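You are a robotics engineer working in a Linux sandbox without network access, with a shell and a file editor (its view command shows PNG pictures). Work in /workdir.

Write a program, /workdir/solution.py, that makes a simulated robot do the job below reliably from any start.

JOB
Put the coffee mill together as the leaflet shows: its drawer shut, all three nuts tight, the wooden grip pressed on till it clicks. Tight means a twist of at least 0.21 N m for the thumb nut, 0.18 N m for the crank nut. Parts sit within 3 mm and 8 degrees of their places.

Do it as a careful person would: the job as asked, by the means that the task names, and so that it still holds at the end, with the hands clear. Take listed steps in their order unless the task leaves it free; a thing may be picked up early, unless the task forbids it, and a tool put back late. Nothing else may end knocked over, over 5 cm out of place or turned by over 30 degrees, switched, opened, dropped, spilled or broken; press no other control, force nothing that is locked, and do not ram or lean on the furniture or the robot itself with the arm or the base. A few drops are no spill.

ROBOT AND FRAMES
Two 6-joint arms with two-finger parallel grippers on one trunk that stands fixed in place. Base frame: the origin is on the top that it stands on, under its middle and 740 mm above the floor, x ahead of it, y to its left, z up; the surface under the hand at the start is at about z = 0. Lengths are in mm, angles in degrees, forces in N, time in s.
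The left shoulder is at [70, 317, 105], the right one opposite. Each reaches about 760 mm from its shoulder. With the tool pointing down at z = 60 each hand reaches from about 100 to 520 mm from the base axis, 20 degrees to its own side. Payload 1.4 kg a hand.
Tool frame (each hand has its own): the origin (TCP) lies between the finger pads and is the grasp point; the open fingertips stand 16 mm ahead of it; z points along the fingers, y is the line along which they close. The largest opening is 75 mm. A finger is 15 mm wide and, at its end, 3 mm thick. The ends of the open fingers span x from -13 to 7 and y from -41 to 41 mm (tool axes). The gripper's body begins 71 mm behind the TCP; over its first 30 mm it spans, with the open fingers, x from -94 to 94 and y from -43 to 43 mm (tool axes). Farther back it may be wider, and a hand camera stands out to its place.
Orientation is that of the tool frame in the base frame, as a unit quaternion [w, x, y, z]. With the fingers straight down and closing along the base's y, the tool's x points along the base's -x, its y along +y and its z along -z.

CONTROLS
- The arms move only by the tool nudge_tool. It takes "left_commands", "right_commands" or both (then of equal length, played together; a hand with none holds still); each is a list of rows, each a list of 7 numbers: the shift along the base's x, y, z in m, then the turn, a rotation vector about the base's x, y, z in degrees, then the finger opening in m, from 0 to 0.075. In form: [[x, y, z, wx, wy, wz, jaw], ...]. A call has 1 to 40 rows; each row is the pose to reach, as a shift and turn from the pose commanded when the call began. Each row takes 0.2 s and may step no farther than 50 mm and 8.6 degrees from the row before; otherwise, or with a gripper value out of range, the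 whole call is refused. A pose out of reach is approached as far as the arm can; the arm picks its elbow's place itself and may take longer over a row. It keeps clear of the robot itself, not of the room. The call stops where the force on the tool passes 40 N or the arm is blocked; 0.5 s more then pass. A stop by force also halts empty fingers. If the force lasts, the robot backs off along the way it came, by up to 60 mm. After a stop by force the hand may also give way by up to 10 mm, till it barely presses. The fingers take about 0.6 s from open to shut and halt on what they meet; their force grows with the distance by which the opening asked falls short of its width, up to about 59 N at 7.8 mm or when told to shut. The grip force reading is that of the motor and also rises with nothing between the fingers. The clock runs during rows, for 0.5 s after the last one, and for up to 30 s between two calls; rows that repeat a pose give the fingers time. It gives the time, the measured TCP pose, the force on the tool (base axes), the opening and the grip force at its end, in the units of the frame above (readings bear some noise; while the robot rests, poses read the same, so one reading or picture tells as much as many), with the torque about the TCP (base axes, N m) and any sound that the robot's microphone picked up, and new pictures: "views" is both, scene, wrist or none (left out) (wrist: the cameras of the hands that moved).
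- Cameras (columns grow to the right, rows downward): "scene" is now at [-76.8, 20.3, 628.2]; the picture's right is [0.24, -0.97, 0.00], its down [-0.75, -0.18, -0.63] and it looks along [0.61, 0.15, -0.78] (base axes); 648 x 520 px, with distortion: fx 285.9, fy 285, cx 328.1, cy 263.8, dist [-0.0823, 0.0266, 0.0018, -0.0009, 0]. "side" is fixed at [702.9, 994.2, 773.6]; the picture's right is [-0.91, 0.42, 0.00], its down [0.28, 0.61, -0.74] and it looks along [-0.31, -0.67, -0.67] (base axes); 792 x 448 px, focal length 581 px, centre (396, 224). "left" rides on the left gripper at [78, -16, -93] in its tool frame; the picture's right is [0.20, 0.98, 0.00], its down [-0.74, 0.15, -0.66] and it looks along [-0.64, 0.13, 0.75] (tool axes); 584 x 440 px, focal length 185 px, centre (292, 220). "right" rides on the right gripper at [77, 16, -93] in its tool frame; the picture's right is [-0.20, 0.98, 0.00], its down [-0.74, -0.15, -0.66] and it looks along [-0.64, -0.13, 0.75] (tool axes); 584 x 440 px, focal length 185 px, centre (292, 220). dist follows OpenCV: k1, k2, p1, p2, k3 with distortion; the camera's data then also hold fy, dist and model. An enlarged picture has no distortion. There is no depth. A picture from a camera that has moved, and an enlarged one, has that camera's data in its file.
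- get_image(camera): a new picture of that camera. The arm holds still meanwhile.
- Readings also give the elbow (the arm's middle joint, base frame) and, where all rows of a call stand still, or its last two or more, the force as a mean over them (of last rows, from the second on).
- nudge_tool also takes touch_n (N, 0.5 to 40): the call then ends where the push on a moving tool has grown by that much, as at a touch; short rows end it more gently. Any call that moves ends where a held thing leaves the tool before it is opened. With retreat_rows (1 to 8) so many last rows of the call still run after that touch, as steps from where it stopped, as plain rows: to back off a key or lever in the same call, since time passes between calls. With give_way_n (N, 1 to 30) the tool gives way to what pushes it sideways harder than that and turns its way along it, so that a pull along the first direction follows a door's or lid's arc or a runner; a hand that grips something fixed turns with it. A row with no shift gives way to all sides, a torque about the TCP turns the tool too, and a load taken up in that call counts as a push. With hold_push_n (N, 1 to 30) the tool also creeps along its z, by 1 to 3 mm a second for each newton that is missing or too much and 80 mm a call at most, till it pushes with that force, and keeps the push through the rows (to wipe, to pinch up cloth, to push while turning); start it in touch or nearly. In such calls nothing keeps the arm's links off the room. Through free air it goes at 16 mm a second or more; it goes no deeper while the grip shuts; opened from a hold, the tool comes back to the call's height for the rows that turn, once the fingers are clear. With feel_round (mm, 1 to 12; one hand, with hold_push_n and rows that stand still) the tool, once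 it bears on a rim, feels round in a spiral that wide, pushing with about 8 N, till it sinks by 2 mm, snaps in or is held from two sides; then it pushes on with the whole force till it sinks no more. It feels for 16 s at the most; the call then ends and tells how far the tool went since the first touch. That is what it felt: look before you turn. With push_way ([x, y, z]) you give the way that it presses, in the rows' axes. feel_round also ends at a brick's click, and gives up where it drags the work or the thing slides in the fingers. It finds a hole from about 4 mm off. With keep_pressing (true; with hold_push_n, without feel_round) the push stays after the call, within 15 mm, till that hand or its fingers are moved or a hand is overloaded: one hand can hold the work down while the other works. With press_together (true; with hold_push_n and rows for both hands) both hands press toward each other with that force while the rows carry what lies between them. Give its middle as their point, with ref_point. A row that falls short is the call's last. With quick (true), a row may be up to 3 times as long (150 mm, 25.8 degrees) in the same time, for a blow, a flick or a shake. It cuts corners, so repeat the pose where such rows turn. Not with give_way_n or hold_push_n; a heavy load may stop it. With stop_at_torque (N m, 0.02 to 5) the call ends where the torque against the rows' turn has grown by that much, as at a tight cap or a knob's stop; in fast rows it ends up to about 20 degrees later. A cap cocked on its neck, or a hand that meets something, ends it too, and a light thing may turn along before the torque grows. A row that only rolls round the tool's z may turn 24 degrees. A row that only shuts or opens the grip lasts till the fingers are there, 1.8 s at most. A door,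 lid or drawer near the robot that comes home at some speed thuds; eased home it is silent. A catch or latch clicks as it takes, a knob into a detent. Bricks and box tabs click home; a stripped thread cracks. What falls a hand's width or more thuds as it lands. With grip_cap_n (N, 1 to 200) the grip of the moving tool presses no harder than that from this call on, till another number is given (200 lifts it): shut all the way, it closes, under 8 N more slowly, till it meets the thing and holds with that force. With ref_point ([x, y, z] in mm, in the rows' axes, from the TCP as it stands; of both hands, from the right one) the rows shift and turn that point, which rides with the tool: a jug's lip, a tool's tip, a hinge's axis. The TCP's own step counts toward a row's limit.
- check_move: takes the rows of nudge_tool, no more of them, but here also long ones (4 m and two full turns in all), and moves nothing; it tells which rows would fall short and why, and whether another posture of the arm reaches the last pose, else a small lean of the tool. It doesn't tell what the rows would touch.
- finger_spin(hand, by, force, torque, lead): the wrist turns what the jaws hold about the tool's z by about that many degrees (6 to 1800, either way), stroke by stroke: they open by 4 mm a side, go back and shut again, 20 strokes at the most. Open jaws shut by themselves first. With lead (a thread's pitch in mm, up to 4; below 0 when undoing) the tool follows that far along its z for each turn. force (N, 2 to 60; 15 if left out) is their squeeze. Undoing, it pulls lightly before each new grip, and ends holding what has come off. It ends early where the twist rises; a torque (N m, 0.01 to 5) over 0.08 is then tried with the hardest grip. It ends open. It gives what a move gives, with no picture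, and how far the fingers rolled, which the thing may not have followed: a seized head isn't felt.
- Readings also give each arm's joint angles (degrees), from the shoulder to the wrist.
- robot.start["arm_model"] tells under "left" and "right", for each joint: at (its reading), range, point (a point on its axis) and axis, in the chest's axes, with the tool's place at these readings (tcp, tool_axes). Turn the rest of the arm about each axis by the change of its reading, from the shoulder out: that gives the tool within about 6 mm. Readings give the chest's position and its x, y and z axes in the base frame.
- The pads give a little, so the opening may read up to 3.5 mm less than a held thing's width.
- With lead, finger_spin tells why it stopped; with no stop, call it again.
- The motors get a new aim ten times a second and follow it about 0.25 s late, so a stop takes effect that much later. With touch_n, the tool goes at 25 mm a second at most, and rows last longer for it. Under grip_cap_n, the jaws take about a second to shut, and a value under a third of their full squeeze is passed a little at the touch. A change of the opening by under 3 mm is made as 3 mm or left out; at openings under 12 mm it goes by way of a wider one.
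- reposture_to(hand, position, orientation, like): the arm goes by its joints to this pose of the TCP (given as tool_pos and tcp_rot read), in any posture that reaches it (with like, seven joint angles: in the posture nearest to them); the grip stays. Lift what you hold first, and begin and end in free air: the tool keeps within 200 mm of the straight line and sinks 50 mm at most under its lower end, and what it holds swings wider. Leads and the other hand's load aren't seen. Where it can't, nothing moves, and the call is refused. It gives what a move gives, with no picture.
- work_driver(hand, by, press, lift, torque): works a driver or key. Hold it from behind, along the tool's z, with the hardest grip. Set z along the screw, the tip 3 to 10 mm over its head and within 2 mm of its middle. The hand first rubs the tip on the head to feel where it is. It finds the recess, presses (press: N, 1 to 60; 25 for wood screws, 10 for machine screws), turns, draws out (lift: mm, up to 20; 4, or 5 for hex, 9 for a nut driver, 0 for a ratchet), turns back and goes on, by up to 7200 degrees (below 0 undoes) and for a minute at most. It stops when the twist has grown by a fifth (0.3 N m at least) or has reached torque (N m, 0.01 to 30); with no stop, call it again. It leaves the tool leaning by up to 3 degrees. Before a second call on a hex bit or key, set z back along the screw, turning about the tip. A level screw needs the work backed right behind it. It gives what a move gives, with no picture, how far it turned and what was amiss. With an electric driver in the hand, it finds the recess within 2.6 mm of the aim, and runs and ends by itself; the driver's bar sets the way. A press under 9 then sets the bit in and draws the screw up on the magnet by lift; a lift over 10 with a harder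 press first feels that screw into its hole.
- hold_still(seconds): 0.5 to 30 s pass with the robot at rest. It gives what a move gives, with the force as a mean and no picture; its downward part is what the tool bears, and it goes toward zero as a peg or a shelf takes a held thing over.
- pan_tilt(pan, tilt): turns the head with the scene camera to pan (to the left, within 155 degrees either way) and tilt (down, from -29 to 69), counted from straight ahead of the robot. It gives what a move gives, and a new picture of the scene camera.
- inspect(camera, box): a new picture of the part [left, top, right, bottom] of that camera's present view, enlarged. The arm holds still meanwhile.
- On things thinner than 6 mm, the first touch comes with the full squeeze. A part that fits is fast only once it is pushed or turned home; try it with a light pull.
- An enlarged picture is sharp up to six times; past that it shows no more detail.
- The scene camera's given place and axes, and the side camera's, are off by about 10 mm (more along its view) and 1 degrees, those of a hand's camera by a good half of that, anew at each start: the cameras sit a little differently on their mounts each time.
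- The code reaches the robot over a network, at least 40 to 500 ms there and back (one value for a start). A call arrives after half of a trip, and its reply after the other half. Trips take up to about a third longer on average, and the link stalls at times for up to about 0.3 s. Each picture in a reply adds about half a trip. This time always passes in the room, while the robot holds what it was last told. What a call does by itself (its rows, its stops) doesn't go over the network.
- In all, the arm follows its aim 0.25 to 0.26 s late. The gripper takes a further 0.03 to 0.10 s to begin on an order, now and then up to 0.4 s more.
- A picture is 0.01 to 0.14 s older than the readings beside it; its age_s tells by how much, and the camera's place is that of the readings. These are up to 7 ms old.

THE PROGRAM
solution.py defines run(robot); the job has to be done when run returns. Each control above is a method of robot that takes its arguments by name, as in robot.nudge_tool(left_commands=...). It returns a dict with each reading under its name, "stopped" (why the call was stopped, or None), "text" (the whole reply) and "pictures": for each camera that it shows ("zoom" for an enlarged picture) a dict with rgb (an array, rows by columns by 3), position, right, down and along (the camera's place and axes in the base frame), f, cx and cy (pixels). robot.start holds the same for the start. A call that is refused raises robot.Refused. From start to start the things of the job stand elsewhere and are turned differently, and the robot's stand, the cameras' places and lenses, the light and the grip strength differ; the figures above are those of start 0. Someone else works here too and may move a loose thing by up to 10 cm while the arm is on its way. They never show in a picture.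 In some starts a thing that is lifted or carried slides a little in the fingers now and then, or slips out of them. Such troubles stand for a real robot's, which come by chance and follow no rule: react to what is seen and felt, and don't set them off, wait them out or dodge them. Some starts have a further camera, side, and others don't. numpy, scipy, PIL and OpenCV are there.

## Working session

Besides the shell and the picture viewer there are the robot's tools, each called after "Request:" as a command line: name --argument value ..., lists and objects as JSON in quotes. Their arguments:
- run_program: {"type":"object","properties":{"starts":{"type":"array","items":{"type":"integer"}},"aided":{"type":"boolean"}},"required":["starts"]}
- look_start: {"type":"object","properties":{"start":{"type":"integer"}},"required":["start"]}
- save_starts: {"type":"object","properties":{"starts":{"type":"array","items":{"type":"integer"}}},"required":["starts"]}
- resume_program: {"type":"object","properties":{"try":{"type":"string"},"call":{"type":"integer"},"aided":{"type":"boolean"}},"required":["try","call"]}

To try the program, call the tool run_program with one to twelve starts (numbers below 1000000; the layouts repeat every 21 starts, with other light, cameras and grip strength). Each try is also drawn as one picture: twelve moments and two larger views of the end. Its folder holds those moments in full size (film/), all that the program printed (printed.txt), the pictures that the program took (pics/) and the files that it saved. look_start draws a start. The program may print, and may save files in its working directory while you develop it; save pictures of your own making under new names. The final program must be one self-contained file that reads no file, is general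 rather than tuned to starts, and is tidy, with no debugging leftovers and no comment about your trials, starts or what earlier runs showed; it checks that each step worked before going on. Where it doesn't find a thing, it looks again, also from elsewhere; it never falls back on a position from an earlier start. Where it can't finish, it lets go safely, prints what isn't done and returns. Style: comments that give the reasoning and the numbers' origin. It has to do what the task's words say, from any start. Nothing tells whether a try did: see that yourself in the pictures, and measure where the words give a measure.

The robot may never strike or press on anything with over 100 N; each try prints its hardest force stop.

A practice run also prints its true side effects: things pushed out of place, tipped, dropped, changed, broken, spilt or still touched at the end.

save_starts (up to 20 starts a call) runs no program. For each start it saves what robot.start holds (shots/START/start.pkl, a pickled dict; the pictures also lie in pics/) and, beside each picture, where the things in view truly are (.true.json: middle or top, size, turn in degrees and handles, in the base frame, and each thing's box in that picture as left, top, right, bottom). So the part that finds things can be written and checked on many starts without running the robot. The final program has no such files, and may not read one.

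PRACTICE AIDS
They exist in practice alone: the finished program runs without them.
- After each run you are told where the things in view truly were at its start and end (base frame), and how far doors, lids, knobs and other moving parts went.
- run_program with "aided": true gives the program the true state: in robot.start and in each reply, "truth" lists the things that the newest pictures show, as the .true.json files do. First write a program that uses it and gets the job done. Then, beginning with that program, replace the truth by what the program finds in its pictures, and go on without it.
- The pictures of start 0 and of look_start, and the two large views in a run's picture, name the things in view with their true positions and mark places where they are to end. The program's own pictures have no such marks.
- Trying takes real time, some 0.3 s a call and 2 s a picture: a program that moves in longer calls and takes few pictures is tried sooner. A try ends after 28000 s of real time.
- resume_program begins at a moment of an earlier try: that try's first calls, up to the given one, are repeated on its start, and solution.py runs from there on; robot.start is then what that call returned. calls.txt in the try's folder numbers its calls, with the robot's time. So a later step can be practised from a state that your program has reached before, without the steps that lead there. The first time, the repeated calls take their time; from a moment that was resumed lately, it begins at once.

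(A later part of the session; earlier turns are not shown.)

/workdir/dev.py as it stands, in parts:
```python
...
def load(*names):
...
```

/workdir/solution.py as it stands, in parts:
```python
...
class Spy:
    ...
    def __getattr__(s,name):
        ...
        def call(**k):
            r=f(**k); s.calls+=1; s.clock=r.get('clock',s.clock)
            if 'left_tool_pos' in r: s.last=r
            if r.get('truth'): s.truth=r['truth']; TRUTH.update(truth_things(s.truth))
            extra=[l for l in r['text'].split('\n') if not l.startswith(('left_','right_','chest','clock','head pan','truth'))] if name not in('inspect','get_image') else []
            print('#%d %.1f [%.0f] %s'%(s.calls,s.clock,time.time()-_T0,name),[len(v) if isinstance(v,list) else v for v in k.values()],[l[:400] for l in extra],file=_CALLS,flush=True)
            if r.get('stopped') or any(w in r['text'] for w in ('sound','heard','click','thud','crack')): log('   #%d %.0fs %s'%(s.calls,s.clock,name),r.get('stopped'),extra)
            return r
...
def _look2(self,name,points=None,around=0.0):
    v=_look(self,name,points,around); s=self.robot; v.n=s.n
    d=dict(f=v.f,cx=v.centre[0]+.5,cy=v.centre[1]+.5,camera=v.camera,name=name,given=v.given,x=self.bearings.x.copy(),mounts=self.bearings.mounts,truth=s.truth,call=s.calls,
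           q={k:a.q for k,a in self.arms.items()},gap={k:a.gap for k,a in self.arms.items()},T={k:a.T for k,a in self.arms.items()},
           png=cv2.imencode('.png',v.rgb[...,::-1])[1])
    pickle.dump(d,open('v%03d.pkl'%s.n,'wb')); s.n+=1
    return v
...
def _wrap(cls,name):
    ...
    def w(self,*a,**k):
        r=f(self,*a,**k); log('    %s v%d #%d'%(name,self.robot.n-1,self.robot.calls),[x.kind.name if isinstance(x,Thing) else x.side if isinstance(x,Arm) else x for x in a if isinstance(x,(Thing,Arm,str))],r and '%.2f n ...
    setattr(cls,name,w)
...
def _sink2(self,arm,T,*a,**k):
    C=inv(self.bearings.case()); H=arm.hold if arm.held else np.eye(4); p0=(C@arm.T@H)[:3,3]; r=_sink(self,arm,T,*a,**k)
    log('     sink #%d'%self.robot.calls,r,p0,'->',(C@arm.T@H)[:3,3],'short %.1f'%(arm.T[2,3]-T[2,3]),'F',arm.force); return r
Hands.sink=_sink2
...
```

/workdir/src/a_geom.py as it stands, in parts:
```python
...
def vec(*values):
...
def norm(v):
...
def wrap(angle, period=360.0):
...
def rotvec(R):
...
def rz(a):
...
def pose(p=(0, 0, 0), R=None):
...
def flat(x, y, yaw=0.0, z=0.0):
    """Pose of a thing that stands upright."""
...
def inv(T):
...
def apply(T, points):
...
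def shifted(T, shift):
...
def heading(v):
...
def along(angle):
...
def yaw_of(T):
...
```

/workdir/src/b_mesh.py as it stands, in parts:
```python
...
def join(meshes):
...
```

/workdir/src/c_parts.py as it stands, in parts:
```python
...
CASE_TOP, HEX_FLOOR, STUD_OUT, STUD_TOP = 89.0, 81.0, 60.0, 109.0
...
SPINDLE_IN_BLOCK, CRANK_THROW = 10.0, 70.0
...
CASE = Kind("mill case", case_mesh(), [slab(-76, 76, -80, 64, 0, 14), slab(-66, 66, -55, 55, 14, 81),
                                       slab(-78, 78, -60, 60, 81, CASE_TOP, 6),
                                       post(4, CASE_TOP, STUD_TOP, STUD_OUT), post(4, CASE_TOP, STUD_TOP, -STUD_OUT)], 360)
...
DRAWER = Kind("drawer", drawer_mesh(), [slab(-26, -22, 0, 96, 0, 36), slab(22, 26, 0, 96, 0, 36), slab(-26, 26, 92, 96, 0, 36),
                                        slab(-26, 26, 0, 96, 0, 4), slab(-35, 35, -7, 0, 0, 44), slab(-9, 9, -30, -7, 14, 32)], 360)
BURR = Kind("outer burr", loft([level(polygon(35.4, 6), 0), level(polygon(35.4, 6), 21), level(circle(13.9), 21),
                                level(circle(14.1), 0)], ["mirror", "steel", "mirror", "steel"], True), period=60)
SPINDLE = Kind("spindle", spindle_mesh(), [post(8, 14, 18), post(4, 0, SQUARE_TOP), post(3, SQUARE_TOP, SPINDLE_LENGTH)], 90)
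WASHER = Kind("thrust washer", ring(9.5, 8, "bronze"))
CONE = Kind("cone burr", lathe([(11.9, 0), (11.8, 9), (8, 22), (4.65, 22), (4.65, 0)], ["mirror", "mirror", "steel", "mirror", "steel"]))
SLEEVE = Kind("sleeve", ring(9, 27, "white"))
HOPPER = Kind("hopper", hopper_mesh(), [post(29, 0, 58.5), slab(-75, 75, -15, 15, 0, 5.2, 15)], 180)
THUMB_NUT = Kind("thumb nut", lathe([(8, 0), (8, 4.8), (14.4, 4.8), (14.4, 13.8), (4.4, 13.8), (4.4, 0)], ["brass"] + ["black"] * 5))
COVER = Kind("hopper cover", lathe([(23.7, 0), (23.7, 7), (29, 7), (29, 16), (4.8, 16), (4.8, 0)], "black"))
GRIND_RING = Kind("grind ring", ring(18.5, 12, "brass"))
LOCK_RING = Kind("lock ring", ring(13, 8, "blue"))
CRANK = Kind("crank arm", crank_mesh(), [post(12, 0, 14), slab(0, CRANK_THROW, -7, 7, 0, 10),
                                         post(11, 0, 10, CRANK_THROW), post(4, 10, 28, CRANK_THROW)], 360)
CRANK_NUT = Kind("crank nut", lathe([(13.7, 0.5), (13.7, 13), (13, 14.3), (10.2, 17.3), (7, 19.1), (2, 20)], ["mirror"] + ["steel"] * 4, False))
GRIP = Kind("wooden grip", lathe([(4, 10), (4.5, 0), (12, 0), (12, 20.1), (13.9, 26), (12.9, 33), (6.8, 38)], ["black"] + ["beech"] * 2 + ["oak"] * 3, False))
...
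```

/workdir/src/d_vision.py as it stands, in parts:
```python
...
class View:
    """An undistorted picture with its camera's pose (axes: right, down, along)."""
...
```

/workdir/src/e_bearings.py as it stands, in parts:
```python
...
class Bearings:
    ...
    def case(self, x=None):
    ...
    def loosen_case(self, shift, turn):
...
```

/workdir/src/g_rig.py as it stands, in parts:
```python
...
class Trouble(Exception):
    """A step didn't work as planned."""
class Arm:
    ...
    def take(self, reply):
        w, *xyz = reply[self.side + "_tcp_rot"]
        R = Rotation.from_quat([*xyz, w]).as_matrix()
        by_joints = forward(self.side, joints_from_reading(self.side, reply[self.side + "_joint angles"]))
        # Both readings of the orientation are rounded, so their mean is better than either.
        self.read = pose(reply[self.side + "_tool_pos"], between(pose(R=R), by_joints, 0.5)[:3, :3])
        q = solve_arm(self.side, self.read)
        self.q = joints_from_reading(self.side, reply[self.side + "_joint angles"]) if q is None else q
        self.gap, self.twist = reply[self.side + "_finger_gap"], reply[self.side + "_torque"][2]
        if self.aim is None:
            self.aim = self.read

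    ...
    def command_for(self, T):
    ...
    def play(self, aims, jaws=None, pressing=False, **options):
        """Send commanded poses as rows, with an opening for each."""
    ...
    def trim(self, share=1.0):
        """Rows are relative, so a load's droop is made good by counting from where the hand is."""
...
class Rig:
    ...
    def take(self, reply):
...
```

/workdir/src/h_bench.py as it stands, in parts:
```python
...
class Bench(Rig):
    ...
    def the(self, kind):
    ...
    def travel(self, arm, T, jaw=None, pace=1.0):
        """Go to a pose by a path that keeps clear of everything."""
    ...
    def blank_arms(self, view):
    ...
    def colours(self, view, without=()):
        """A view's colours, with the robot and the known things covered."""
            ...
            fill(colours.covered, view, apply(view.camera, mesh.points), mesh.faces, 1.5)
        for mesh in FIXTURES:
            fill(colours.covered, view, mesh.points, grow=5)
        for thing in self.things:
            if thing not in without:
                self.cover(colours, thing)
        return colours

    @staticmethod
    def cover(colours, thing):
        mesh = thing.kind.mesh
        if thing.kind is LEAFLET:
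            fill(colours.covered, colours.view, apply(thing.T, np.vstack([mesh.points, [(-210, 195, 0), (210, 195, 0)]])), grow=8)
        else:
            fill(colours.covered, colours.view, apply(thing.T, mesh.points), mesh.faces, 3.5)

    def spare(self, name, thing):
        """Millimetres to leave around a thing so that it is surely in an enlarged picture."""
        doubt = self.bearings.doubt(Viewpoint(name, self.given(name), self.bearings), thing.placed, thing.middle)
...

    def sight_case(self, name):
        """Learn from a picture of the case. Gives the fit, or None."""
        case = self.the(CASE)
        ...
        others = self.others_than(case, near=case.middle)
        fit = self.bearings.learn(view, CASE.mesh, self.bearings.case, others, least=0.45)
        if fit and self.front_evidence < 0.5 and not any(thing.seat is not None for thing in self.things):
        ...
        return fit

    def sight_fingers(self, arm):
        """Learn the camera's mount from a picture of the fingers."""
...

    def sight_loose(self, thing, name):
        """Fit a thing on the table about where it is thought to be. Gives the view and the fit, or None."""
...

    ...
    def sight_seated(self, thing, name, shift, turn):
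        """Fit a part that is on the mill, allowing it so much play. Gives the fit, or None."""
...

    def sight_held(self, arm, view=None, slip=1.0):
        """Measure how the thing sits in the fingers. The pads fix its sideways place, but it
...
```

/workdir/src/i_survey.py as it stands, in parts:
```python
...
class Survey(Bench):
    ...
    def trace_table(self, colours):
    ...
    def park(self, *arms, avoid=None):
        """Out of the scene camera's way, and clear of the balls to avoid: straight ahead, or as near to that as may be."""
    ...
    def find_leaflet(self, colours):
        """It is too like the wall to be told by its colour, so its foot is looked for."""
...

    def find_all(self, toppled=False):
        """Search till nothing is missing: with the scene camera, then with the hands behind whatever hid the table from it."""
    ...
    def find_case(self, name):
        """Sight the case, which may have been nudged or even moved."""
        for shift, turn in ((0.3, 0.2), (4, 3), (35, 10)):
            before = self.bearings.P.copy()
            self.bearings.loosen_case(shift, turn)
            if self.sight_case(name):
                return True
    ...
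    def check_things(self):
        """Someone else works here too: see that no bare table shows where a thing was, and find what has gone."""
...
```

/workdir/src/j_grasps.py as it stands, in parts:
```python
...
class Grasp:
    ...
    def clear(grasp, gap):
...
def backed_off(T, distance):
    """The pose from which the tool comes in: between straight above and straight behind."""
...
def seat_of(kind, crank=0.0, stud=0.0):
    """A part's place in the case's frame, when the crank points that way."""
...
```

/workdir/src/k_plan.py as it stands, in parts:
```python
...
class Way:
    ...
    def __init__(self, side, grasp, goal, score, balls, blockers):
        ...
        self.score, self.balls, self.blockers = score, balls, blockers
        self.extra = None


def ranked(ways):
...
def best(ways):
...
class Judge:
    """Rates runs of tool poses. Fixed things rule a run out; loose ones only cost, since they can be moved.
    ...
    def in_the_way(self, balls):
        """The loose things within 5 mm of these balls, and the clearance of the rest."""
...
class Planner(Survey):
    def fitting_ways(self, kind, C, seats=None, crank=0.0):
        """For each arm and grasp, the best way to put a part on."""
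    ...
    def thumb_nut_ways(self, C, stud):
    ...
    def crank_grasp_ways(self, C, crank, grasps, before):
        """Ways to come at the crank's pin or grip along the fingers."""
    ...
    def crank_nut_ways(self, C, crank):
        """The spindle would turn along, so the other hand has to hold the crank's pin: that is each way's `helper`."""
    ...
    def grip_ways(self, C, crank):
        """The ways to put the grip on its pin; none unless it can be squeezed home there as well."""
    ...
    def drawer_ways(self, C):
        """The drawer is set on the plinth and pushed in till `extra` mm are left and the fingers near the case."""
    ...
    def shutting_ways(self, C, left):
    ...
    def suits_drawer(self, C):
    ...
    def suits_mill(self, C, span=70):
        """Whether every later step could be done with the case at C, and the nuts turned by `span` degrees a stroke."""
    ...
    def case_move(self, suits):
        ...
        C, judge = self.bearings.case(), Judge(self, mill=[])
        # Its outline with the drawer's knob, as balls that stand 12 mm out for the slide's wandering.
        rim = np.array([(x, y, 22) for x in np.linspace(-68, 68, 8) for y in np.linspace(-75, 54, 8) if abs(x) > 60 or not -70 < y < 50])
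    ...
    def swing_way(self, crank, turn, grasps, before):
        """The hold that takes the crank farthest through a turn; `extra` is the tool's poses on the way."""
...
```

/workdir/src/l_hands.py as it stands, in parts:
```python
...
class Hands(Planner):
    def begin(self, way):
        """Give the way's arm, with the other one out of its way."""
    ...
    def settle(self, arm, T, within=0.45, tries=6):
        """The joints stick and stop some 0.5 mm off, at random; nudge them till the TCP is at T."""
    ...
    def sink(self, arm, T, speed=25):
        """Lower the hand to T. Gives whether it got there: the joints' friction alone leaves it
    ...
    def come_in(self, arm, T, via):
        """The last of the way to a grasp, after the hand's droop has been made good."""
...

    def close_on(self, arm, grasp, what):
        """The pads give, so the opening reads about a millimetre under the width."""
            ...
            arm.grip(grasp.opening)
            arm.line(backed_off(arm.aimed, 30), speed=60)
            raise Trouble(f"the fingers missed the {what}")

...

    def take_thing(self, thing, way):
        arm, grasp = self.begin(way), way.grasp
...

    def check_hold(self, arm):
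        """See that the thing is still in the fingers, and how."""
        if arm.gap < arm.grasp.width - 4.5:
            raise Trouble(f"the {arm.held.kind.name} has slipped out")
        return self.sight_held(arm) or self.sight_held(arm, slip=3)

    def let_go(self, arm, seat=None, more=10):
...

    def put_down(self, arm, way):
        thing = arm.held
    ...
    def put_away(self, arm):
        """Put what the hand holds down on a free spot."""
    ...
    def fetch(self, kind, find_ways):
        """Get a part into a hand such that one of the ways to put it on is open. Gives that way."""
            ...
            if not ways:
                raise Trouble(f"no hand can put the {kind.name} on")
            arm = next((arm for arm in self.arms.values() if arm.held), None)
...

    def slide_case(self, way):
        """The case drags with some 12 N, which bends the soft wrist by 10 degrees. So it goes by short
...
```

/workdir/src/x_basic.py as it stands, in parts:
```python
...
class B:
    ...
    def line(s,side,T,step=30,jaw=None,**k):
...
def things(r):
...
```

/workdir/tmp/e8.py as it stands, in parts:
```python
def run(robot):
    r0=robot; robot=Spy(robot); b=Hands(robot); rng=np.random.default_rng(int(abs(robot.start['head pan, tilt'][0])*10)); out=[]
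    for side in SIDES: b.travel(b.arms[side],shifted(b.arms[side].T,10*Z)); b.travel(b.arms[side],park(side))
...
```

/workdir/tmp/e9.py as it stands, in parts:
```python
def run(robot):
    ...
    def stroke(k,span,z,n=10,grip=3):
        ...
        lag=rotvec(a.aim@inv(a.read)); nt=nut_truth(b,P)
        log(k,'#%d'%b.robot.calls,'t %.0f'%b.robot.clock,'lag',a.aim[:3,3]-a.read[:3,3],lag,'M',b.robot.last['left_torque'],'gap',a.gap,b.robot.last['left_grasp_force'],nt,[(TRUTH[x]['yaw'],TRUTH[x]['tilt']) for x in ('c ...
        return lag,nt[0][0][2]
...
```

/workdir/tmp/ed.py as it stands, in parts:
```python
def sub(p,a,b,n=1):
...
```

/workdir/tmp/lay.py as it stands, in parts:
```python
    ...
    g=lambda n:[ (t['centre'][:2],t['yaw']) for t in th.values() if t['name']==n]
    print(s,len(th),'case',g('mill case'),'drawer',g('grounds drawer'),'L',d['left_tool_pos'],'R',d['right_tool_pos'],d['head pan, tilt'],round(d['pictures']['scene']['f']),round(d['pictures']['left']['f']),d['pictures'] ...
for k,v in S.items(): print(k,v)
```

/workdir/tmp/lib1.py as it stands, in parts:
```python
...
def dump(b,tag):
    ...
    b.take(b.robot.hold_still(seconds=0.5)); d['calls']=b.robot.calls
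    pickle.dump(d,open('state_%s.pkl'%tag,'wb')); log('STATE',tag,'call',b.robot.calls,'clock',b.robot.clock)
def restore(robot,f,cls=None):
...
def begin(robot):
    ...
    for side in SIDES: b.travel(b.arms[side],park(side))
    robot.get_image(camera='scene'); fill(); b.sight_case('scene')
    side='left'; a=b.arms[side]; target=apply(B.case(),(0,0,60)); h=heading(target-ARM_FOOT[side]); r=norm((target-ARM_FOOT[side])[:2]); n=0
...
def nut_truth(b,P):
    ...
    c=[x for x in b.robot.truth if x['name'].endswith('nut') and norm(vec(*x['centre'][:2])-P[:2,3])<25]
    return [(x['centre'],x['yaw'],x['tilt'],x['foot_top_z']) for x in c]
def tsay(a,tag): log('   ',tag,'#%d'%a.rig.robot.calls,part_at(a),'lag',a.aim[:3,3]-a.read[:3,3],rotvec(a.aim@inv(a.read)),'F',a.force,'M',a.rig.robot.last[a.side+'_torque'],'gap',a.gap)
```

```bash
cd /workdir && cat > src/m_mill.py <<'EOF'


# --------------------------------------------------------------------------------------
# Putting the mill together. Each step may be begun again after any trouble.
# --------------------------------------------------------------------------------------

class Thread:
    """A nut is turned with the jaws `squeeze` mm under its width, so that they slip on it at 0.4 to
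    0.55 N m. It is tight once the twist has stayed `rise` N m over its free value for `confirm` degrees."""

    def __init__(self, pitch, squeeze, rise, confirm):
        self.pitch, self.squeeze, self.rise, self.confirm = pitch, squeeze, rise, confirm


THREADS = {THUMB_NUT: Thread(1.25, 6.2, 0.2, 40), CRANK_NUT: Thread(1.0, 9, 0.25, 220)}


class Mill(Hands):
    def seated(self, kind, stud=None):
        """The part of this kind that is on the mill, or on that stud; else None."""
        return next((thing for thing in self.things if thing.kind is kind and thing.seat is not None
                     and (stud is None or thing.seat[0, 3] * stud > 0)), None)

    @property
    def crank(self):
        """The way that the crank points, in the case's frame."""
        return yaw_of(self.the(CRANK).seat)

    def feel_in(self, arm, P):
        """Lower the held part to where it is let go; P is its pose when seated. The wrist is too soft
        to slide a part about, so it is dabbed down where the hole most likely is, and each miss rules
        out what lies around. Gives P as it was felt."""
        kind, fitting = arm.held.kind, FITTINGS[arm.held.kind]
        ticks = np.arange(-20, 21) * 0.35
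        grid = np.stack(np.meshgrid(ticks, ticks, 0, indexing="ij"), -1)[:, :, 0]
        offsets, higher = grid @ rz(heading(arm.T[:3, 1]) - 90).T, 0.0

        def tool(P, height):
            return shifted(P, (height + higher - fitting.seat) * Z) @ inv(arm.hold)

        def height():
            return arm.held.T[2, 3] - P[2, 3] + fitting.seat - higher

        for gate in fitting.gates:
            # The pads leave less doubt across the fingers than along them.
            belief = (1 + ((grid / (3, 1.8, 1)) ** 2).sum(2)) ** -3
            floor = max(gate - 7, fitting.release)
            for dab, twist in enumerate(itertools.cycle(fitting.twists if gate == fitting.gates[-1] else (0,))):
                landed = offsets.reshape(-1, 3)[ndimage.gaussian_filter(belief, fitting.capture / 0.7).argmax()]
                aim = shifted(P, landed) @ flat(0, 0, twist)
                if dab or gate == fitting.gates[0]:
                    # Coming from above, the joints have taken up their play before the last step.
                    arm.line(tool(aim, gate + 8), tool(aim, gate + 3), speed=40, rest=1)
                    self.settle(arm, tool(aim, gate + 3), max(0.5, fitting.capture / 2.5), 3)
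                    landed = (arm.held.T - P)[:3, 3] * (1, 1, 0)
                if self.sink(arm, tool(aim, gate - 3)):
                    self.sink(arm, tool(aim, floor))
                self.check_grip(arm)
                if height() < floor + 2.2:
                    break
                if dab == 11:
                    raise Trouble(f"the {kind.name} doesn't go on")
                belief *= 1 - 0.85 * np.exp(-(((offsets - landed) ** 2).sum(2) / fitting.capture ** 2) ** 2)
                higher = min(higher + max(height() - gate, 0), 4)
                arm.line(tool(aim, gate + 5), speed=40)
            P = aim
        if floor > fitting.release:
            self.sink(arm, tool(P, fitting.release), 40)
        if height() > fitting.release + 3:
            raise Trouble(f"the {kind.name} sticks on its way")
        return P

    def rise(self, arm, by):
        arm.trim()
        arm.line(shifted(arm.aimed, max(by, 1) * Z), speed=70, rest=1)

    def put_on(self, kind, find_ways):
        """Fetch a part, put it on and open the fingers. Gives the way in which that was done."""
        way, fitting = self.fetch(kind, find_ways), FITTINGS[kind]
        arm = self.arms[way.side]
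        self.travel(arm, shifted(self.bearings.case() @ way.goal, (fitting.hover - fitting.seat) * Z) @ inv(arm.hold))
        arm.trim()
        self.check_hold(arm)
        if not self.find_case(arm.side):
            self.find_case("scene")
        P = self.bearings.case() @ way.goal
        if kind is GRIP:
            self.sight_crank(arm.side)
            P = pose(apply(self.the(CRANK).T, (CRANK_THROW, 0, 10)), P[:3, :3])
        try:
            P = inv(self.bearings.case()) @ self.feel_in(arm, P)
        except Trouble:
            self.rise(arm, fitting.hover - arm.held.T[2, 3])
            raise
        # A nut rests where its thread begins, and the grip where it begins to bind.
        self.let_go(arm, shifted(P, (fitting.release - fitting.seat) * Z) if kind in (*THREADS, GRIP) else pose(way.goal[:3, 3], P[:3, :3]))
        return way

    def fit(self, kind, find_ways=None):
        """Put on a part that needs no fastening, and see that it has got to its seat."""
        fitting = FITTINGS[kind]
        if not self.seated(kind):
            arm = self.arms[self.put_on(kind, find_ways or (lambda: self.fitting_ways(kind, self.bearings.case()))).side]
            self.rise(arm, fitting.hover - fitting.release)
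            self.check_seat(self.seated(kind), arm)

    def check_seat(self, thing, arm):
        self.sight_seated(thing, arm.side, (1, 1, 2), (1, 1, 2))

    def fit_crank(self):
        """Of the four ways in which it fits the spindle's square, one in which the nut can be tightened is liked best."""
        C, first = self.bearings.case(), yaw_of(self.the(SPINDLE).seat)
        worth = {crank: max((way.extra for way in self.crank_nut_ways(C, crank)), default=0) / 4 for crank in first + np.arange(0, 360, 90)}

        def find_ways():
            ways = []
            for crank, bonus in worth.items():
                for way in self.fitting_ways(CRANK, self.bearings.case(), [seat_of(CRANK, crank)]):
                    way.score += bonus
                    ways.append(way)
            return ranked(ways)

        self.fit(CRANK, find_ways)

    def set_crank(self, seat):
        grip = self.seated(GRIP)
        if grip:
            grip.seat = seat @ inv(self.the(CRANK).seat) @ grip.seat
        self.the(CRANK).seat = seat

    def sight_crank(self, name):
        """It turns freely, and droops by some 4 degrees until its nut is tight."""
        for turn in (5, 20):
            fit = self.sight_seated(self.the(CRANK), name, 1.0, (2, 2, turn))
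            if fit:
                self.set_crank(inv(self.bearings.case()) @ fit.T)
                return True
        return False

    def reach_crank(self, way):
        """Bring the open fingers around the crank's pin or grip. Gives the arm."""
        arm, point = self.arms[way.side], way.grasp.tool[:3, 3]
        T = way.goal @ way.grasp.tool
        self.travel(arm, T @ pose((0, 0, -40)), max(way.grasp.opening, 34))
        self.sight_crank(arm.side)
        moved = apply(self.the(CRANK).T, point) - T[:3, 3]
        if norm(moved) > 15:
            raise Trouble("the crank has turned")
        self.come_in(arm, shifted(T, moved), shifted(T, moved) @ pose((0, 0, -25)))
        return arm

    def leave_crank(self, arm, opening):
        arm.grip(max(opening, 34))
        arm.line(arm.aimed @ pose((0, 0, -35)), speed=70, rest=1)
        arm.trim()

    def swing_crank(self, goals, before):
        """Turn the crank till it points the nearest of these ways."""
        for _ in range(8):
            turns = sorted((wrap(goal - self.crank) for goal in goals), key=abs)
            if abs(turns[0]) < 4:
                return
            grasps = KNOB_GRASPS if self.seated(GRIP) else PIN_GRASPS
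            way = next(filter(None, (self.swing_way(self.crank, turn, grasps, before) for turn in turns)), None)
            if way is None:
                break
            self.begin(way)
            arm = self.reach_crank(way)
            self.close_on(arm, way.grasp, CRANK.name, arm.aimed @ pose((0, 0, -35)))
            droop = (arm.aimed - way.goal @ way.grasp.tool)[2, 3] * Z
            try:
                arm.line(*(shifted(T, droop) for T in way.extra), speed=70, rest=1)
                self.set_crank(flat(0, 0, way.turn) @ self.the(CRANK).seat)
            finally:
                self.leave_crank(arm, way.grasp.opening)
            self.sight_crank(arm.side)
        raise Trouble("the crank can't be turned to where it is wanted")

    def screw(self, nut, way, helper=None):
        """Turn a nut clockwise, stroke by stroke, till it is tight. The open fingers are around it."""
        arm, thread, fitting = self.arms[way.side], THREADS[nut.kind], FITTINGS[nut.kind]
        width, span, rows = way.grasp.width, way.extra, math.ceil(way.extra / 15)
        turns = span / 2 * np.cos(np.linspace(0, math.pi, rows + 1))
        P, free, strained = pose(nut.T[:3, 3], (self.bearings.case() @ way.goal)[:3, :3]), [], 0
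        # Both nuts run down in about six turns.
        for stroke in range(math.ceil(9.5 * 360 / span)):
            # The hand sinks with the thread, and bears down by 0.7 mm more so that the thread takes.
            sinking = min(thread.pitch * span / 360, P[2, 3] - fitting.seat)
            arc = [arm.command_for(P @ flat(0, 0, turn, (turn / span - 0.5) * (sinking + 0.7)) @ way.grasp.tool) for turn in turns]
            back = [arm.aim] * 2 + arc[-2::-1] if stroke else arc[rows // 2::-1]
            arm.play(back + arc[:1] * 3 + arc[1:], [width + 9] * (len(back) + 1) + [width - thread.squeeze] * (rows + 2), quick=True)
            if abs(arm.gap - width + 1) > 3.5:
                raise Trouble(f"the fingers lost the {nut.kind.name}")
            # Where the nut has drawn the hand, there its axis lies.
            P = shifted(P, 0.4 * (arm.T - arm.aimed)[:3, 3] * (1, 1, 0) - sinking * Z)
            nut.seat[2, 3] = P[2, 3]
            if arm.twist > np.median(free or [0.07]) + thread.rise:
                strained += 1
            else:
                free, strained = free + [arm.twist], 0
            self.stroked(nut, arm, helper, stroke)
            if (strained - 1) * span >= thread.confirm:
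                return
            # The nut levels the crank, which lifts its pin; the other hand goes along.
            if helper and abs((helper.T - helper.aimed)[2, 3]) > 1.2:
                helper.play([shifted(helper.aim, (helper.T - helper.aimed)[2, 3] * Z)])
        raise Trouble(f"the {nut.kind.name} doesn't get tight")

    def stroked(self, *a):
        pass

    def fasten(self, kind, find_ways, stud=None):
        """Put a nut on and tighten it."""
        if self.seated(kind, stud):
            way = best(find_ways())
            if way is None or way.blockers:
                raise Trouble(f"no hand can turn the {kind.name}")
            arm, T = self.begin(way), pose(self.seated(kind, stud).T[:3, 3], (self.bearings.case() @ way.goal)[:3, :3]) @ way.grasp.tool
            self.travel(arm, shifted(T, 22 * Z), way.grasp.opening)
            self.come_in(arm, T, shifted(T, 12 * Z))
        else:
            way = self.put_on(kind, find_ways)
        arm, nut, helper = self.arms[way.side], self.seated(kind, stud), None
        try:
            if way.helper:
                helper = self.reach_crank(way.helper)
                self.close_on(helper, way.helper.grasp, CRANK.name, helper.aimed @ pose((0, 0, -35)))
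            self.screw(nut, way, helper)
        finally:
            arm.trim()
            arm.grip(way.grasp.width + 10)
            self.rise(arm, 24)
            if helper and helper.jaw == 0:
                self.leave_crank(helper, 34)
        nut.seat[2, 3] = FITTINGS[kind].seat
        self.check_seat(nut, arm)

    def fasten_thumb_nut(self, stud):
        self.fasten(THUMB_NUT, lambda: self.thumb_nut_ways(self.bearings.case(), stud), stud)

    def turn_crank_till(self, suits, before):
        """Swing the crank, unless it points a way that suits already."""
        if not suits(self.crank):
            nearest = sorted(self.crank + np.arange(-165, 181, 15), key=lambda crank: abs(crank - self.crank))
            # A way suits only with 15 degrees to spare, since the swing isn't exact.
            goals = list(itertools.islice((crank for crank in nearest if suits(crank) and suits(crank + 15 * np.sign(crank - self.crank))), 1))
            if goals:
                self.swing_crank([goals[0] + 7 * np.sign(goals[0] - self.crank)], before)

    def fasten_crank_nut(self):
        def find_ways(crank=None):
            return self.crank_nut_ways(self.bearings.case(), self.crank if crank is None else crank)

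        self.sight_crank("scene")
        if not any(arm.held for arm in self.arms.values()):
            self.turn_crank_till(lambda crank: any(way.extra >= 60 for way in find_ways(crank)), CRANK_NUT)
        self.fasten(CRANK_NUT, find_ways)
        self.set_crank(seat_of(CRANK, self.crank))

    def fit_grip(self):
        """The soft wrist can't press it on, so the jaws squeeze it down against the crank's underside."""
        self.sight_crank("scene")
        if not self.seated(GRIP):
            if not any(arm.held for arm in self.arms.values()):
                self.turn_crank_till(lambda crank: self.grip_ways(self.bearings.case(), crank), GRIP)
            arm = self.arms[self.put_on(GRIP, lambda: self.grip_ways(self.bearings.case(), self.crank)).side]
            self.rise(arm, 30)
        way = best(self.crank_grasp_ways(self.bearings.case(), self.crank, SQUEEZES, None))
        if way is None:
            raise Trouble("no hand can press the grip on")
        self.begin(way)
        arm = self.reach_crank(way)
        try:
            clicked = "click" in arm.play([arm.aim] * 5, 0)["text"]
            height = arm.gap
        finally:
            self.leave_crank(arm, 75)
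        if not clicked and abs(height - way.grasp.width + 1) > 1.5:
            raise Trouble("the grip doesn't click home")
        self.the(GRIP).seat = seat_of(GRIP, self.crank)

    def insert_drawer(self):
        """Its back end is set on the plinth's ledge, which is level with the opening's floor, and pushed in."""
        if self.seated(DRAWER):
            return
        way = self.fetch(DRAWER, lambda: self.drawer_ways(self.bearings.case()))
        arm = self.arms[way.side]

        def tool(aside, out, up):
            return self.bearings.case() @ DRAWER_SEAT @ pose((aside, -out, up)) @ inv(arm.hold)

        self.travel(arm, tool(0, 104, 30))
        arm.trim()
        self.check_hold(arm)
        if not self.find_case(arm.side):
            self.find_case("scene")
        # The opening leaves 4.3 mm on either side, and 4.5 above.
        for aside, up in ((0, 0.5), (0, -2), (3.5, 0), (-3.5, 0), (0, 3)):
            arm.line(tool(aside, 104, up + 3), tool(aside, 104, up), speed=40, rest=1)
            self.settle(arm, tool(aside, 104, up), 0.9, 2)
            for out in (90, 82, way.extra):
                T = tool(aside * (out > 80), out, up * (out > 80))
                arm.line(T, speed=35, rest=1)
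                if abs((T - arm.T)[:3, 3] @ self.bearings.case()[:3, 1]) > 4:
                    break
            else:
                self.check_grip(arm)
                self.let_go(arm, DRAWER_SEAT @ pose((0, -way.extra, 0)))
                arm.line(backed_off(arm.aimed, 35), speed=70, rest=1)
                arm.trim()
                return
            arm.line(tool(aside, 104, up + 1), speed=40)
        self.rise(arm, 30)
        raise Trouble("the drawer doesn't go in")

    def sight_drawer(self, name):
        """Gives how far it stands aside and out, or None."""
        drawer = self.the(DRAWER)
        fit = self.sight_seated(drawer, name, (2, 4, 0.7), (1.5, 0.3, 1.5))
        if fit is None:
            return None
        drawer.seat = inv(self.bearings.case()) @ fit.T
        return (drawer.seat - DRAWER_SEAT)[:2, 3] * (1, -1)

    def shut_drawer(self):
        drawer = self.the(DRAWER)
        way = best(self.shutting_ways(self.bearings.case(), (DRAWER_SEAT - drawer.seat)[1, 3]))
        if way is None:
            raise Trouble("no hand can shut the drawer")
        for _ in range(4):
            if way.blockers:
                self.clear(way)
                way.blockers = Judge(self).in_the_way(way.balls)[0]
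        arm, grasp = self.begin(way), way.grasp
        # Shut fingers come down 5 mm before the knob.
        at_knob = pose((0, 0 if grasp.width else -5, 0)) @ grasp.tool
        self.travel(arm, backed_off(drawer.T @ at_knob, 35), grasp.opening)
        self.find_case(arm.side)
        self.sight_drawer(arm.side)
        T = pose(apply(drawer.T, at_knob[:3, 3]), (self.bearings.case() @ at_knob)[:3, :3])
        self.come_in(arm, T, backed_off(T, 18))
        if grasp.width:
            self.close_on(arm, grasp, "drawer's knob")
        # 3 mm past its place takes up the joints' friction and doesn't yet move the case.
        near, home = (self.bearings.case() @ DRAWER_SEAT @ pose((0, -out, 0)) @ grasp.tool for out in (6, -3))
        try:
            if (DRAWER_SEAT - drawer.seat)[1, 3] > 8:
                arm.line(near, speed=50)
            arm.line(home, speed=15, rest=2)
            drawer.seat = DRAWER_SEAT
        finally:
            arm.trim()
            arm.grip(grasp.opening)
            arm.line(backed_off(shifted(arm.aimed, -3 * self.bearings.case()[:3, 1]), 35), speed=60, rest=1)
        self.find_case(arm.side)
        off = self.sight_drawer(arm.side)
        if off is not None and (off[1] > 2 or grasp.width and abs(off[0]) > 2.3):
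            raise Trouble("the drawer isn't home")

    def recover(self):
        """After a trouble: take fresh readings, and give up for lost what has left the fingers."""
        for arm in self.arms.values():
            arm.trim()
            arm.play([arm.aim])
            if arm.held and arm.gap < arm.grasp.width - 4.5:
                self.things.remove(arm.held)
                arm.held = None

    def insist(self, step, *arguments):
        for attempt in range(6):
            try:
                if attempt:
                    self.recover()
                if step != self.survey:
                    self.check_things()
                return step(*arguments)
            except Trouble as trouble:
                print(f"Trouble: {trouble}")
                self.troubled(trouble)
                last = trouble
        raise last

    def troubled(self, trouble):
        pass

    def steps(self):
        def suits_both(C):
            return self.suits_drawer(C) and self.suits_mill(C)

        return [("find the parts", self.survey),
                ("make way for the drawer", self.place_case, suits_both, self.suits_drawer),
                ("put the drawer in", self.insert_drawer),
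                ("shut the drawer", self.shut_drawer),
                ("bring the case within reach", self.place_case, self.suits_mill),
                *((f"put the {kind.name} on", self.fit, kind) for kind in (BURR, SPINDLE, WASHER, CONE, SLEEVE, HOPPER)),
                ("tighten the first thumb nut", self.fasten_thumb_nut, -STUD_OUT),
                ("tighten the second thumb nut", self.fasten_thumb_nut, STUD_OUT),
                *((f"put the {kind.name} on", self.fit, kind) for kind in (COVER, GRIND_RING, LOCK_RING)),
                ("put the crank arm on", self.fit_crank),
                ("tighten the crank nut", self.fasten_crank_nut),
                ("press the wooden grip on", self.fit_grip)]

    def stand_clear(self):
        """Put down whatever is held, and draw both hands back."""
        for arm in self.arms.values():
            try:
                self.recover()
                if arm.held:
                    self.put_away(arm)
                self.park(arm)
            except Trouble as trouble:
                print(f"The {arm.side} hand couldn't be cleared: {trouble}")


def run(robot):
    mill = Mill(robot)
    steps = mill.steps()
    try:
        while steps:
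            mill.insist(*steps[0][1:])
            print("Done:", steps.pop(0)[0])
    except Trouble:
        print("Not done:", "; ".join(step[0] for step in steps))
    mill.stand_clear()
EOF
cat > tmp/t.py <<'EOF'
from tmp.ed import *
sub('k_plan','''        self.extra = None
''','''        self.extra = self.helper = self.turn = None
''')
sub('l_hands','''    def close_on(self, arm, grasp, what):''','''    def close_on(self, arm, grasp, what, back=None):''')
sub('l_hands','''            arm.line(backed_off(arm.aimed, 30), speed=60)
            raise Trouble(f"the fingers missed''','''            arm.line(backed_off(arm.aimed, 30) if back is None else back, speed=60)
            raise Trouble(f"the fingers missed''')
sub('l_hands','''    def check_hold(self, arm):
        """See that the thing is still in the fingers, and how."""
        if arm.gap < arm.grasp.width - 4.5:
            raise Trouble(f"the {arm.held.kind.name} has slipped out")
''','''    @staticmethod
    def check_grip(arm):
        if arm.gap < arm.grasp.width - 4.5:
            raise Trouble(f"the {arm.held.kind.name} has slipped out")

    def check_hold(self, arm):
        """See that the thing is still in the fingers, and how."""
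        self.check_grip(arm)
''')
sub('i_survey','''        for shift, turn in ((0.3, 0.2), (4, 3), (35, 10)):
            before = self.bearings.P.copy()
            self.bearings.loosen_case(shift, turn)
            if self.sight_case(name):''','''        for shift, turn, least in ((0.3, 0.2, 0.45), (4, 3, 0.5), (35, 10, 0.55)):
            before = self.bearings.P.copy()
            self.bearings.loosen_case(shift, turn)
            if self.sight_case(name, least):''')
sub('h_bench','def sight_case(self, name):','def sight_case(self, name, least=0.45):')
sub('h_bench','self.bearings.case, others, least=0.45)','self.bearings.case, others, least=least)')
EOF
./py tmp/t.py; cat tmp/ed.py; cat src/x_basic.py | head -5; ls runs/030_start32; cat runs/030_start32/log.txt | grep -i -E "leaflet|RES" | head -30
```

```text
def sub(p,a,b,n=1):
    p='/workdir/src/'+p+'.py'; s=open(p).read(); assert a in s,(p,a); open(p,'w').write(s.replace(a,b,n))
def cut(p,a,b,new=''):
    """replace from the start of a up to (not including) b"""
    p='/workdir/src/'+p+'.py'; s=open(p).read(); i=s.index(a); j=s.index(b,i) if b else len(s); open(p,'w').write(s[:i]+new+s[j:])

import pickle
np.set_printoptions(precision=2,suppress=True,linewidth=200)
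class B:
    def __init__(s,robot):
calls.txt
film
film.png
log.txt
pics
printed.txt
replies.txt
solution.py
state_survey.pkl
stiff.txt
v000.pkl
v001.pkl
v002.pkl
v003.pkl
v004.pkl
v005.pkl
v006.pkl
v007.pkl
v008.pkl
v009.pkl
v010.pkl
v011.pkl
v012.pkl
v013.pkl
v014.pkl
v015.pkl
v016.pkl
v017.pkl
v018.pkl
v019.pkl
v020.pkl
v021.pkl
v022.pkl
v023.pkl
v024.pkl
v025.pkl
v026.pkl
v027.pkl
v028.pkl
v029.pkl
v030.pkl
v031.pkl
v032.pkl
      try v4 leaflet [715.48 115.79   3.2 ] cover 0.96 n314 col 0.90 shown 1.00
      try v4 leaflet [601.41 168.12 -11.88] cover 0.44 n340 col -1.27 shown 1.00
      try v4 leaflet [1100.73  224.12   22.97] cover 0.26 n230 col -0.60 shown 1.00
      try v4 leaflet [507.12  22.08  -1.14] cover 0.38 n395 col 0.04 shown 1.00
      try v4 leaflet [404.33 654.07   3.2 ] cover 0.31 n140 col -0.75 shown 0.00
      try v21 leaflet [725.38 102.49   7.82] cover 0.96 n314 col 0.88 shown 1.00
      try v21 leaflet [1134.64  206.42   18.58] cover 0.26 n224 col -0.61 shown 1.00
      try v21 leaflet [569.1  -33.74  -2.29] cover 0.41 n305 col -0.08 shown 0.85
      try v21 leaflet [583.4  212.98 -15.06] cover 0.46 n289 col -1.18 shown 0.27
      try v21 leaflet [567.4  210.76 -12.95] cover 0.37 n257 col -0.35 shown 0.32
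RES mill case [ 3.8  -4.81] -1 
RES grounds drawer [ 4.17 -6.4 ] -1 
RES outer burr [ 4.93 -4.2 ] 0 
RES red hopper [ 4.85 -7.13] -0 
RES thumb nut2 [ 3.82 -6.05] 0 
RES steel spindle [ 2.43 -5.43] -1 
RES spindle sleeve [ 0.57 -6.15] 0 
RES notched grind ring [ 0.4  -2.99] 0 
RES thumb nut [-0.19 -4.34] 0 
RES cone burr [ 2.04 -3.16] 0 
RES wooden crank grip [ 1.91 -1.77] 0 
RES crank arm [ 3.46 -2.43] -0 
RES lock ring [ 2.46 -2.8 ] 0 
RES crank nut [ 3.08 -3.94] 0 
RES thrust washer [ 4.59 -1.99] 0 
RES hopper cover [ 3.69 -8.89] 0 
RES missing [] clock 87.5 cpu 13.563564385 pics 33
```

```bash
cd /workdir && cat > src/x_dev.py <<'EOF'


# ---- development only ----
import pickle, os, traceback
np.set_printoptions(precision=1,suppress=True,linewidth=220)
_LOG=open('log.txt','a')
_CALLS=open('replies.txt','a')
def log(*a):
    print(*a,file=_LOG,flush=True)
def truth_things(t):
    t=t['things'] if isinstance(t,dict) else t
    out={}
    for x in t: out[x['name']+('2' if x['name'] in out else '')]=x
    return out
TRUTH={}; _T0=time.time()
class Spy:
    def __init__(s,robot):
        s._r=robot; s.start=robot.start; s.Refused=robot.Refused; s.n=0; s.calls=0; s.clock=0; s.truth=robot.start.get('truth'); s.last=robot.start
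        if s.truth: TRUTH.update(truth_things(s.truth))
    def __getattr__(s,name):
        f=getattr(s._r,name)
        def call(**k):
            r=f(**k); s.calls+=1; s.clock=r.get('clock',s.clock)
            if 'left_tool_pos' in r: s.last=r
            if r.get('truth'): s.truth=r['truth']; TRUTH.update(truth_things(s.truth))
            extra=[l for l in r['text'].split('\n') if not l.startswith(('left_','right_','chest','clock','head pan','truth'))] if name not in('inspect','get_image') else []
            side='left' if 'left_commands' in k else 'right' if 'right_commands' in k else None
            print('#%d %.1f [%.0f] %s'%(s.calls,s.clock,time.time()-_T0,name),[len(v) if isinstance(v,list) else v for v in k.values()],[l[:400] for l in extra],
                  side and (side,r[side+'_tool_pos'],r[side+'_force'],r[side+'_finger_gap'],r[side+'_grasp_force']),file=_CALLS,flush=True)
            if r.get('stopped') or any(w in r['text'] for w in ('sound','heard','click','thud','crack','reach')): log('   !! #%d %.0fs %s'%(s.calls,s.clock,name),r.get('stopped'),[e[:200] for e in extra])
            return r
        return call
_look=Rig.look
def _look2(self,name,points=None,around=0.0):
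    v=_look(self,name,points,around); s=self.robot; v.n=s.n
    d=dict(f=v.f,cx=v.centre[0]+.5,cy=v.centre[1]+.5,camera=v.camera,name=name,given=v.given,x=self.bearings.x.copy(),P=self.bearings.P.astype(np.float32),mounts=self.bearings.mounts,truth=s.truth,call=s.calls,
           q={k:a.q for k,a in self.arms.items()},gap={k:a.gap for k,a in self.arms.items()},T={k:a.T for k,a in self.arms.items()},
           things=[(t.kind.name,t.T) for t in getattr(self,'things',[])],
           png=cv2.imencode('.jpg',v.rgb[...,::-1],[cv2.IMWRITE_JPEG_QUALITY,97])[1])
    pickle.dump(d,open('v%03d.pkl'%s.n,'wb')); s.n+=1
    return v
Rig.look=_look2
NAMES={'mill case':(CASE,(0,8)),'grounds drawer':(DRAWER,(0,-33.5)),'outer burr':(BURR,(0,0)),'steel spindle':(SPINDLE,(0,0)),'thrust washer':(WASHER,(0,0)),'cone burr':(CONE,(0,0)),'spindle sleeve':(SLEEVE,(0,0)),'red hopper':(HOPPER,(0,0)),'hopper cover':(COVER,(0,0)),'notched grind ring':(GRIND_RING,(0,0)),'lock ring':(LOCK_RING,(0,0)),'crank arm':(CRANK,(-34.5,0)),'thumb nut':(THUMB_NUT,(0,0)),'thumb nut2':(THUMB_NUT,(0,0)),'crank nut':(CRANK_NUT,(0,0)),'wooden crank grip':(GRIP,(0,0))}
def true_pose(n,t=None):
    t=t or TRUTH[n]; k,off=NAMES[n]
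    return flat(*t['centre'][:2],t['yaw'],t['foot_top_z'][0])@pose((*off,0))
def truth_of(b,thing):
    """the true pose of a thing in the true case's frame, from the newest picture"""
    c=[(norm(vec(*x['centre'])-thing.middle),x) for x in b.robot.truth or [] if x['name'] in NAMES and NAMES[x['name']][0] is thing.kind]
    if not c or 'mill case' not in TRUTH: return ''
    x=min(c,key=lambda c:c[0])[1]; T=inv(true_pose('mill case'))@true_pose(x['name'],x)
    return 'TRUE %s yaw %.0f tilt %s'%(T[:3,3],yaw_of(T),x['tilt'])
def _d(x):
    if isinstance(x,Thing): return x.kind.name
    if isinstance(x,Kind): return x.name
    if isinstance(x,Arm): return x.side
    if isinstance(x,Way): return 'way(%s lean %.0f w%.0f score %.0f extra %s blk %s)'%(x.side,math.degrees(math.acos(np.clip(-x.grasp.tool[2,2],-1,1))),x.grasp.width,x.score,x.extra if np.isscalar(x.extra) else '',[t.kind.name for t in x.blockers])
    if isinstance(x,Fit): return 'fit(%.2f n%d s%.1f %s)'%(x.cover,x.count,x.strain,x.step)
    if isinstance(x,tuple): return ' '.join(map(_d,x)).strip()
    if isinstance(x,(str,bool,type(None))): return str(x)
    if isinstance(x,(int,float)): return '%.1f'%x
    return ''
def _at(b): return '#%d %.0fs'%(b.robot.calls,b.robot.clock)
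def _after(cls,name):
    f=getattr(cls,name)
    def w(self,*a,**k):
        r=f(self,*a,**k); t=next((x for x in a if isinstance(x,Thing)),None) or next((x.held for x in a if isinstance(x,Arm)),None)
        log('      %s v%d #%d'%(name,self.robot.n-1,self.robot.calls),_d(a),'=>',_d(r),truth_of(self,t) if t and name=='sight_seated' else ''); return r
    setattr(cls,name,w)
def _before(cls,name):
    f=getattr(cls,name)
    def w(self,*a,**k):
        log('  >',name,_at(self),'cpu %.0f'%time.process_time(),_d(a)); return f(self,*a,**k)
    setattr(cls,name,w)
for _n in ('sight_case','sight_fingers','sight_loose','sight_seated','sight_held'): _after(Bench,_n)
for _n in ('take_thing','put_down','rake','slide_case','clear','put_away','find_all','forget','reach_crank','screw','swing_crank','feel_in'): _before(Mill,_n)
_adopt=Survey.adopt
def _adopt2(self,t):
    _adopt(self,t); log('      FOUND',t.kind.name,t.middle,'%.0f'%yaw_of(t.T),'v%d'%(self.robot.n-1))
Survey.adopt=_adopt2
_sink=Hands.sink
def _sink2(self,arm,T,*a,**k):
    C=inv(self.bearings.case()); H=arm.hold if arm.held else np.eye(4); p0=(C@arm.T@H)[:3,3]; r=_sink(self,arm,T,*a,**k)
    log('        sink #%d'%self.robot.calls,r,p0,'->',(C@arm.T@H)[:3,3],'short %.1f'%(arm.T[2,3]-T[2,3]),'F',self.robot.last[arm.side+'_force']); return r
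Hands.sink=_sink2
def _stroked(self,nut,arm,helper,k):
    if self.robot.truth and k%3==2: self.robot.get_image(camera='scene')
    log('        stroke',k,_at(self),'twist %.2f gap %.1f'%(arm.twist,arm.gap),'lag',(arm.aimed-arm.T)[:3,3],'%.1f'%rotvec(arm.aim@inv(arm.read))[2],'z %.1f'%nut.seat[2,3],helper and (helper.aimed-helper.T)[:3,3] if helper else '',truth_of(self,nut) if k%3==2 else '')
Mill.stroked=_stroked
def _troubled(self,t): log('  TROUBLE',_at(self),t,[f.name for f in traceback.extract_tb(t.__traceback__)][1:])
Mill.troubled=_troubled
def _shared():
    g=globals(); out={n:v for n,v in g.items() if isinstance(v,(Kind,type)) and n[0]!='_'}
    for k,gs in GRASPS.items(): out.update({'%s/%d'%(k.name,i):x for i,x in enumerate(gs)})
    return out
def dump(b,tag):
    b.take(b.robot.hold_still(seconds=0.5)); ids={id(v):n for n,v in _shared().items()}; ids[id(b.robot)]='robot'
    class P(pickle.Pickler):
        def persistent_id(s,o): return ids.get(id(o))
    lenses=b.lenses; b.lenses={n:{k:(v if k!='rgb' else np.broadcast_to(np.uint8(0),v.shape[:2]+(0,))) for k,v in l.items()} for n,l in lenses.items()}
    P(open('state_%s.pkl'%tag,'wb')).dump((b,TRUTH,b.robot.calls,b.robot.n)); b.lenses=lenses
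def load_state(f,robot):
    sh=_shared(); sh['robot']=robot
    class U(pickle.Unpickler):
        def persistent_load(s,n): return sh[n]
    b,t,robot.calls,robot.n=U(open(f,'rb')).load(); TRUTH.update(t); return b
def report(b):
    if not b.robot.truth: return
    b.robot.get_image(camera='scene')
    for t in b.things:
        if t.seat is not None: log('END',t.kind.name,truth_of(b,t))
def drive(b,first=0,last=99):
    steps=b.steps()
    try:
        for k,step in list(enumerate(steps))[first:last]:
            log('STEP',k,step[0],_at(b),'cpu %.0f'%time.process_time(),'real %.0f'%(time.time()-_T0)); b.insist(*step[1:]); dump(b,k+1); log('   state',k+1,'call',b.robot.calls)
        log('ALL DONE',_at(b))
    except Trouble as e: log('FAILED',_at(b),e); print('FAILED',e)
    except Exception: log('CRASH',_at(b),traceback.format_exc()); print('CRASH'); return
    b.stand_clear(); report(b); log('FINISHED',_at(b),'cpu %.0f'%time.process_time(),'real %.0f'%(time.time()-_T0))
def run(robot):
    drive(Mill(Spy(robot)))
EOF
cat > tmp/leaf.py <<'EOF'
from tmp.fake import *
out={}
for k in range(20):
    st=pickle.load(open(f'shots/{k}/start.pkl','rb'))
    class R: start=st
    b=Survey(R); pic=st['pictures']['scene']
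    K=np.array([[pic['f'],0,pic['cx']-.5],[0,pic.get('fy',pic['f']),pic['cy']-.5],[0,0,1]]); K2=K.copy(); K2[1,1]=K[0,0]
    p=dict(pic,rgb=cv2.undistort(pic['rgb'],K,np.array(pic['dist'],float),None,K2))
    v=View(p); v.name='scene'; v.given=v.camera; b.blank_arms(v); c=b.colours(v); b.trace_table(c); b.find_leaflet(c)
    T=b.things[0].T if b.things else None
    print(k,T is not None and (T[:2,3],round(yaw_of(T))),b.table.min(0),b.table.max(0))
    out[k]=(T,b.table,{a:b for a,b in st.items() if a!='pictures'},b.bearings.mounts)
pickle.dump(out,open('tmp/leaf.pkl','wb'))
EOF
./py tmp/leaf.py
```

```text
0 (array([717.99, 246.16]), -138) [-168.19 -588.8 ] [1162.97  990.46]
1 (array([599.7 , 166.31]), -130) [-152.43 -401.79] [1206.35 1066.43]
2 (array([ 533.73, -123.95]), -178) [-292.46 -411.34] [1068.47  484.16]
3 False [ -86.29 -493.38] [801.06 883.52]
4 (array([ 555.19, -220.68]), -174) [-120.62 -500.14] [1085.52  413.42]
5 (array([ 411.27, -472.11]), -92) [-212.92 -548.87] [1185.05  371.5 ]
6 (array([ 581.21, -238.05]), -174) [-264.28 -472.55] [1164.36  441.2 ]
7 (array([645.6 , 127.66]), -130) [-128.6  -466.09] [1133.3   889.76]
8 (array([650.7 ,   7.52]), -140) [-135.97 -536.76] [1187.73  846.77]
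9 (array([539.51, 440.02]), -94) [ -72.15 -489.01] [810.59 898.83]
10 (array([563.77, 196.51]), -124) [-159.77 -515.11] [1100.88  996.96]
11 (array([680.06,  95.46]), -144) [-202.63 -562.1 ] [1191.29  921.8 ]
12 False [ -83.87 -677.73] [853.16 751.57]
13 (array([626.03, 229.25]), -144) [-335.3  -450.68] [1137.29 1041.32]
14 (array([ 556.74, -223.21]), -178) [-155.99 -552.7 ] [1201.57  386.8 ]
15 False [-271.31 -995.09] [1097.71  379.58]
16 (array([767.01, 188.11]), -136) [-258.55 -498.67] [1241.13  949.96]
17 (array([690.69, 175.94]), -122) [-236.43 -556.59] [1114.55  934.15]
18 (array([ 726.18, -252.5 ]), 180) [-183.72 -507.49] [1225.03  391.2 ]
19 (array([ 461.99, -452.43]), -92) [-141.46 -528.77] [1170.21  377.08]
```

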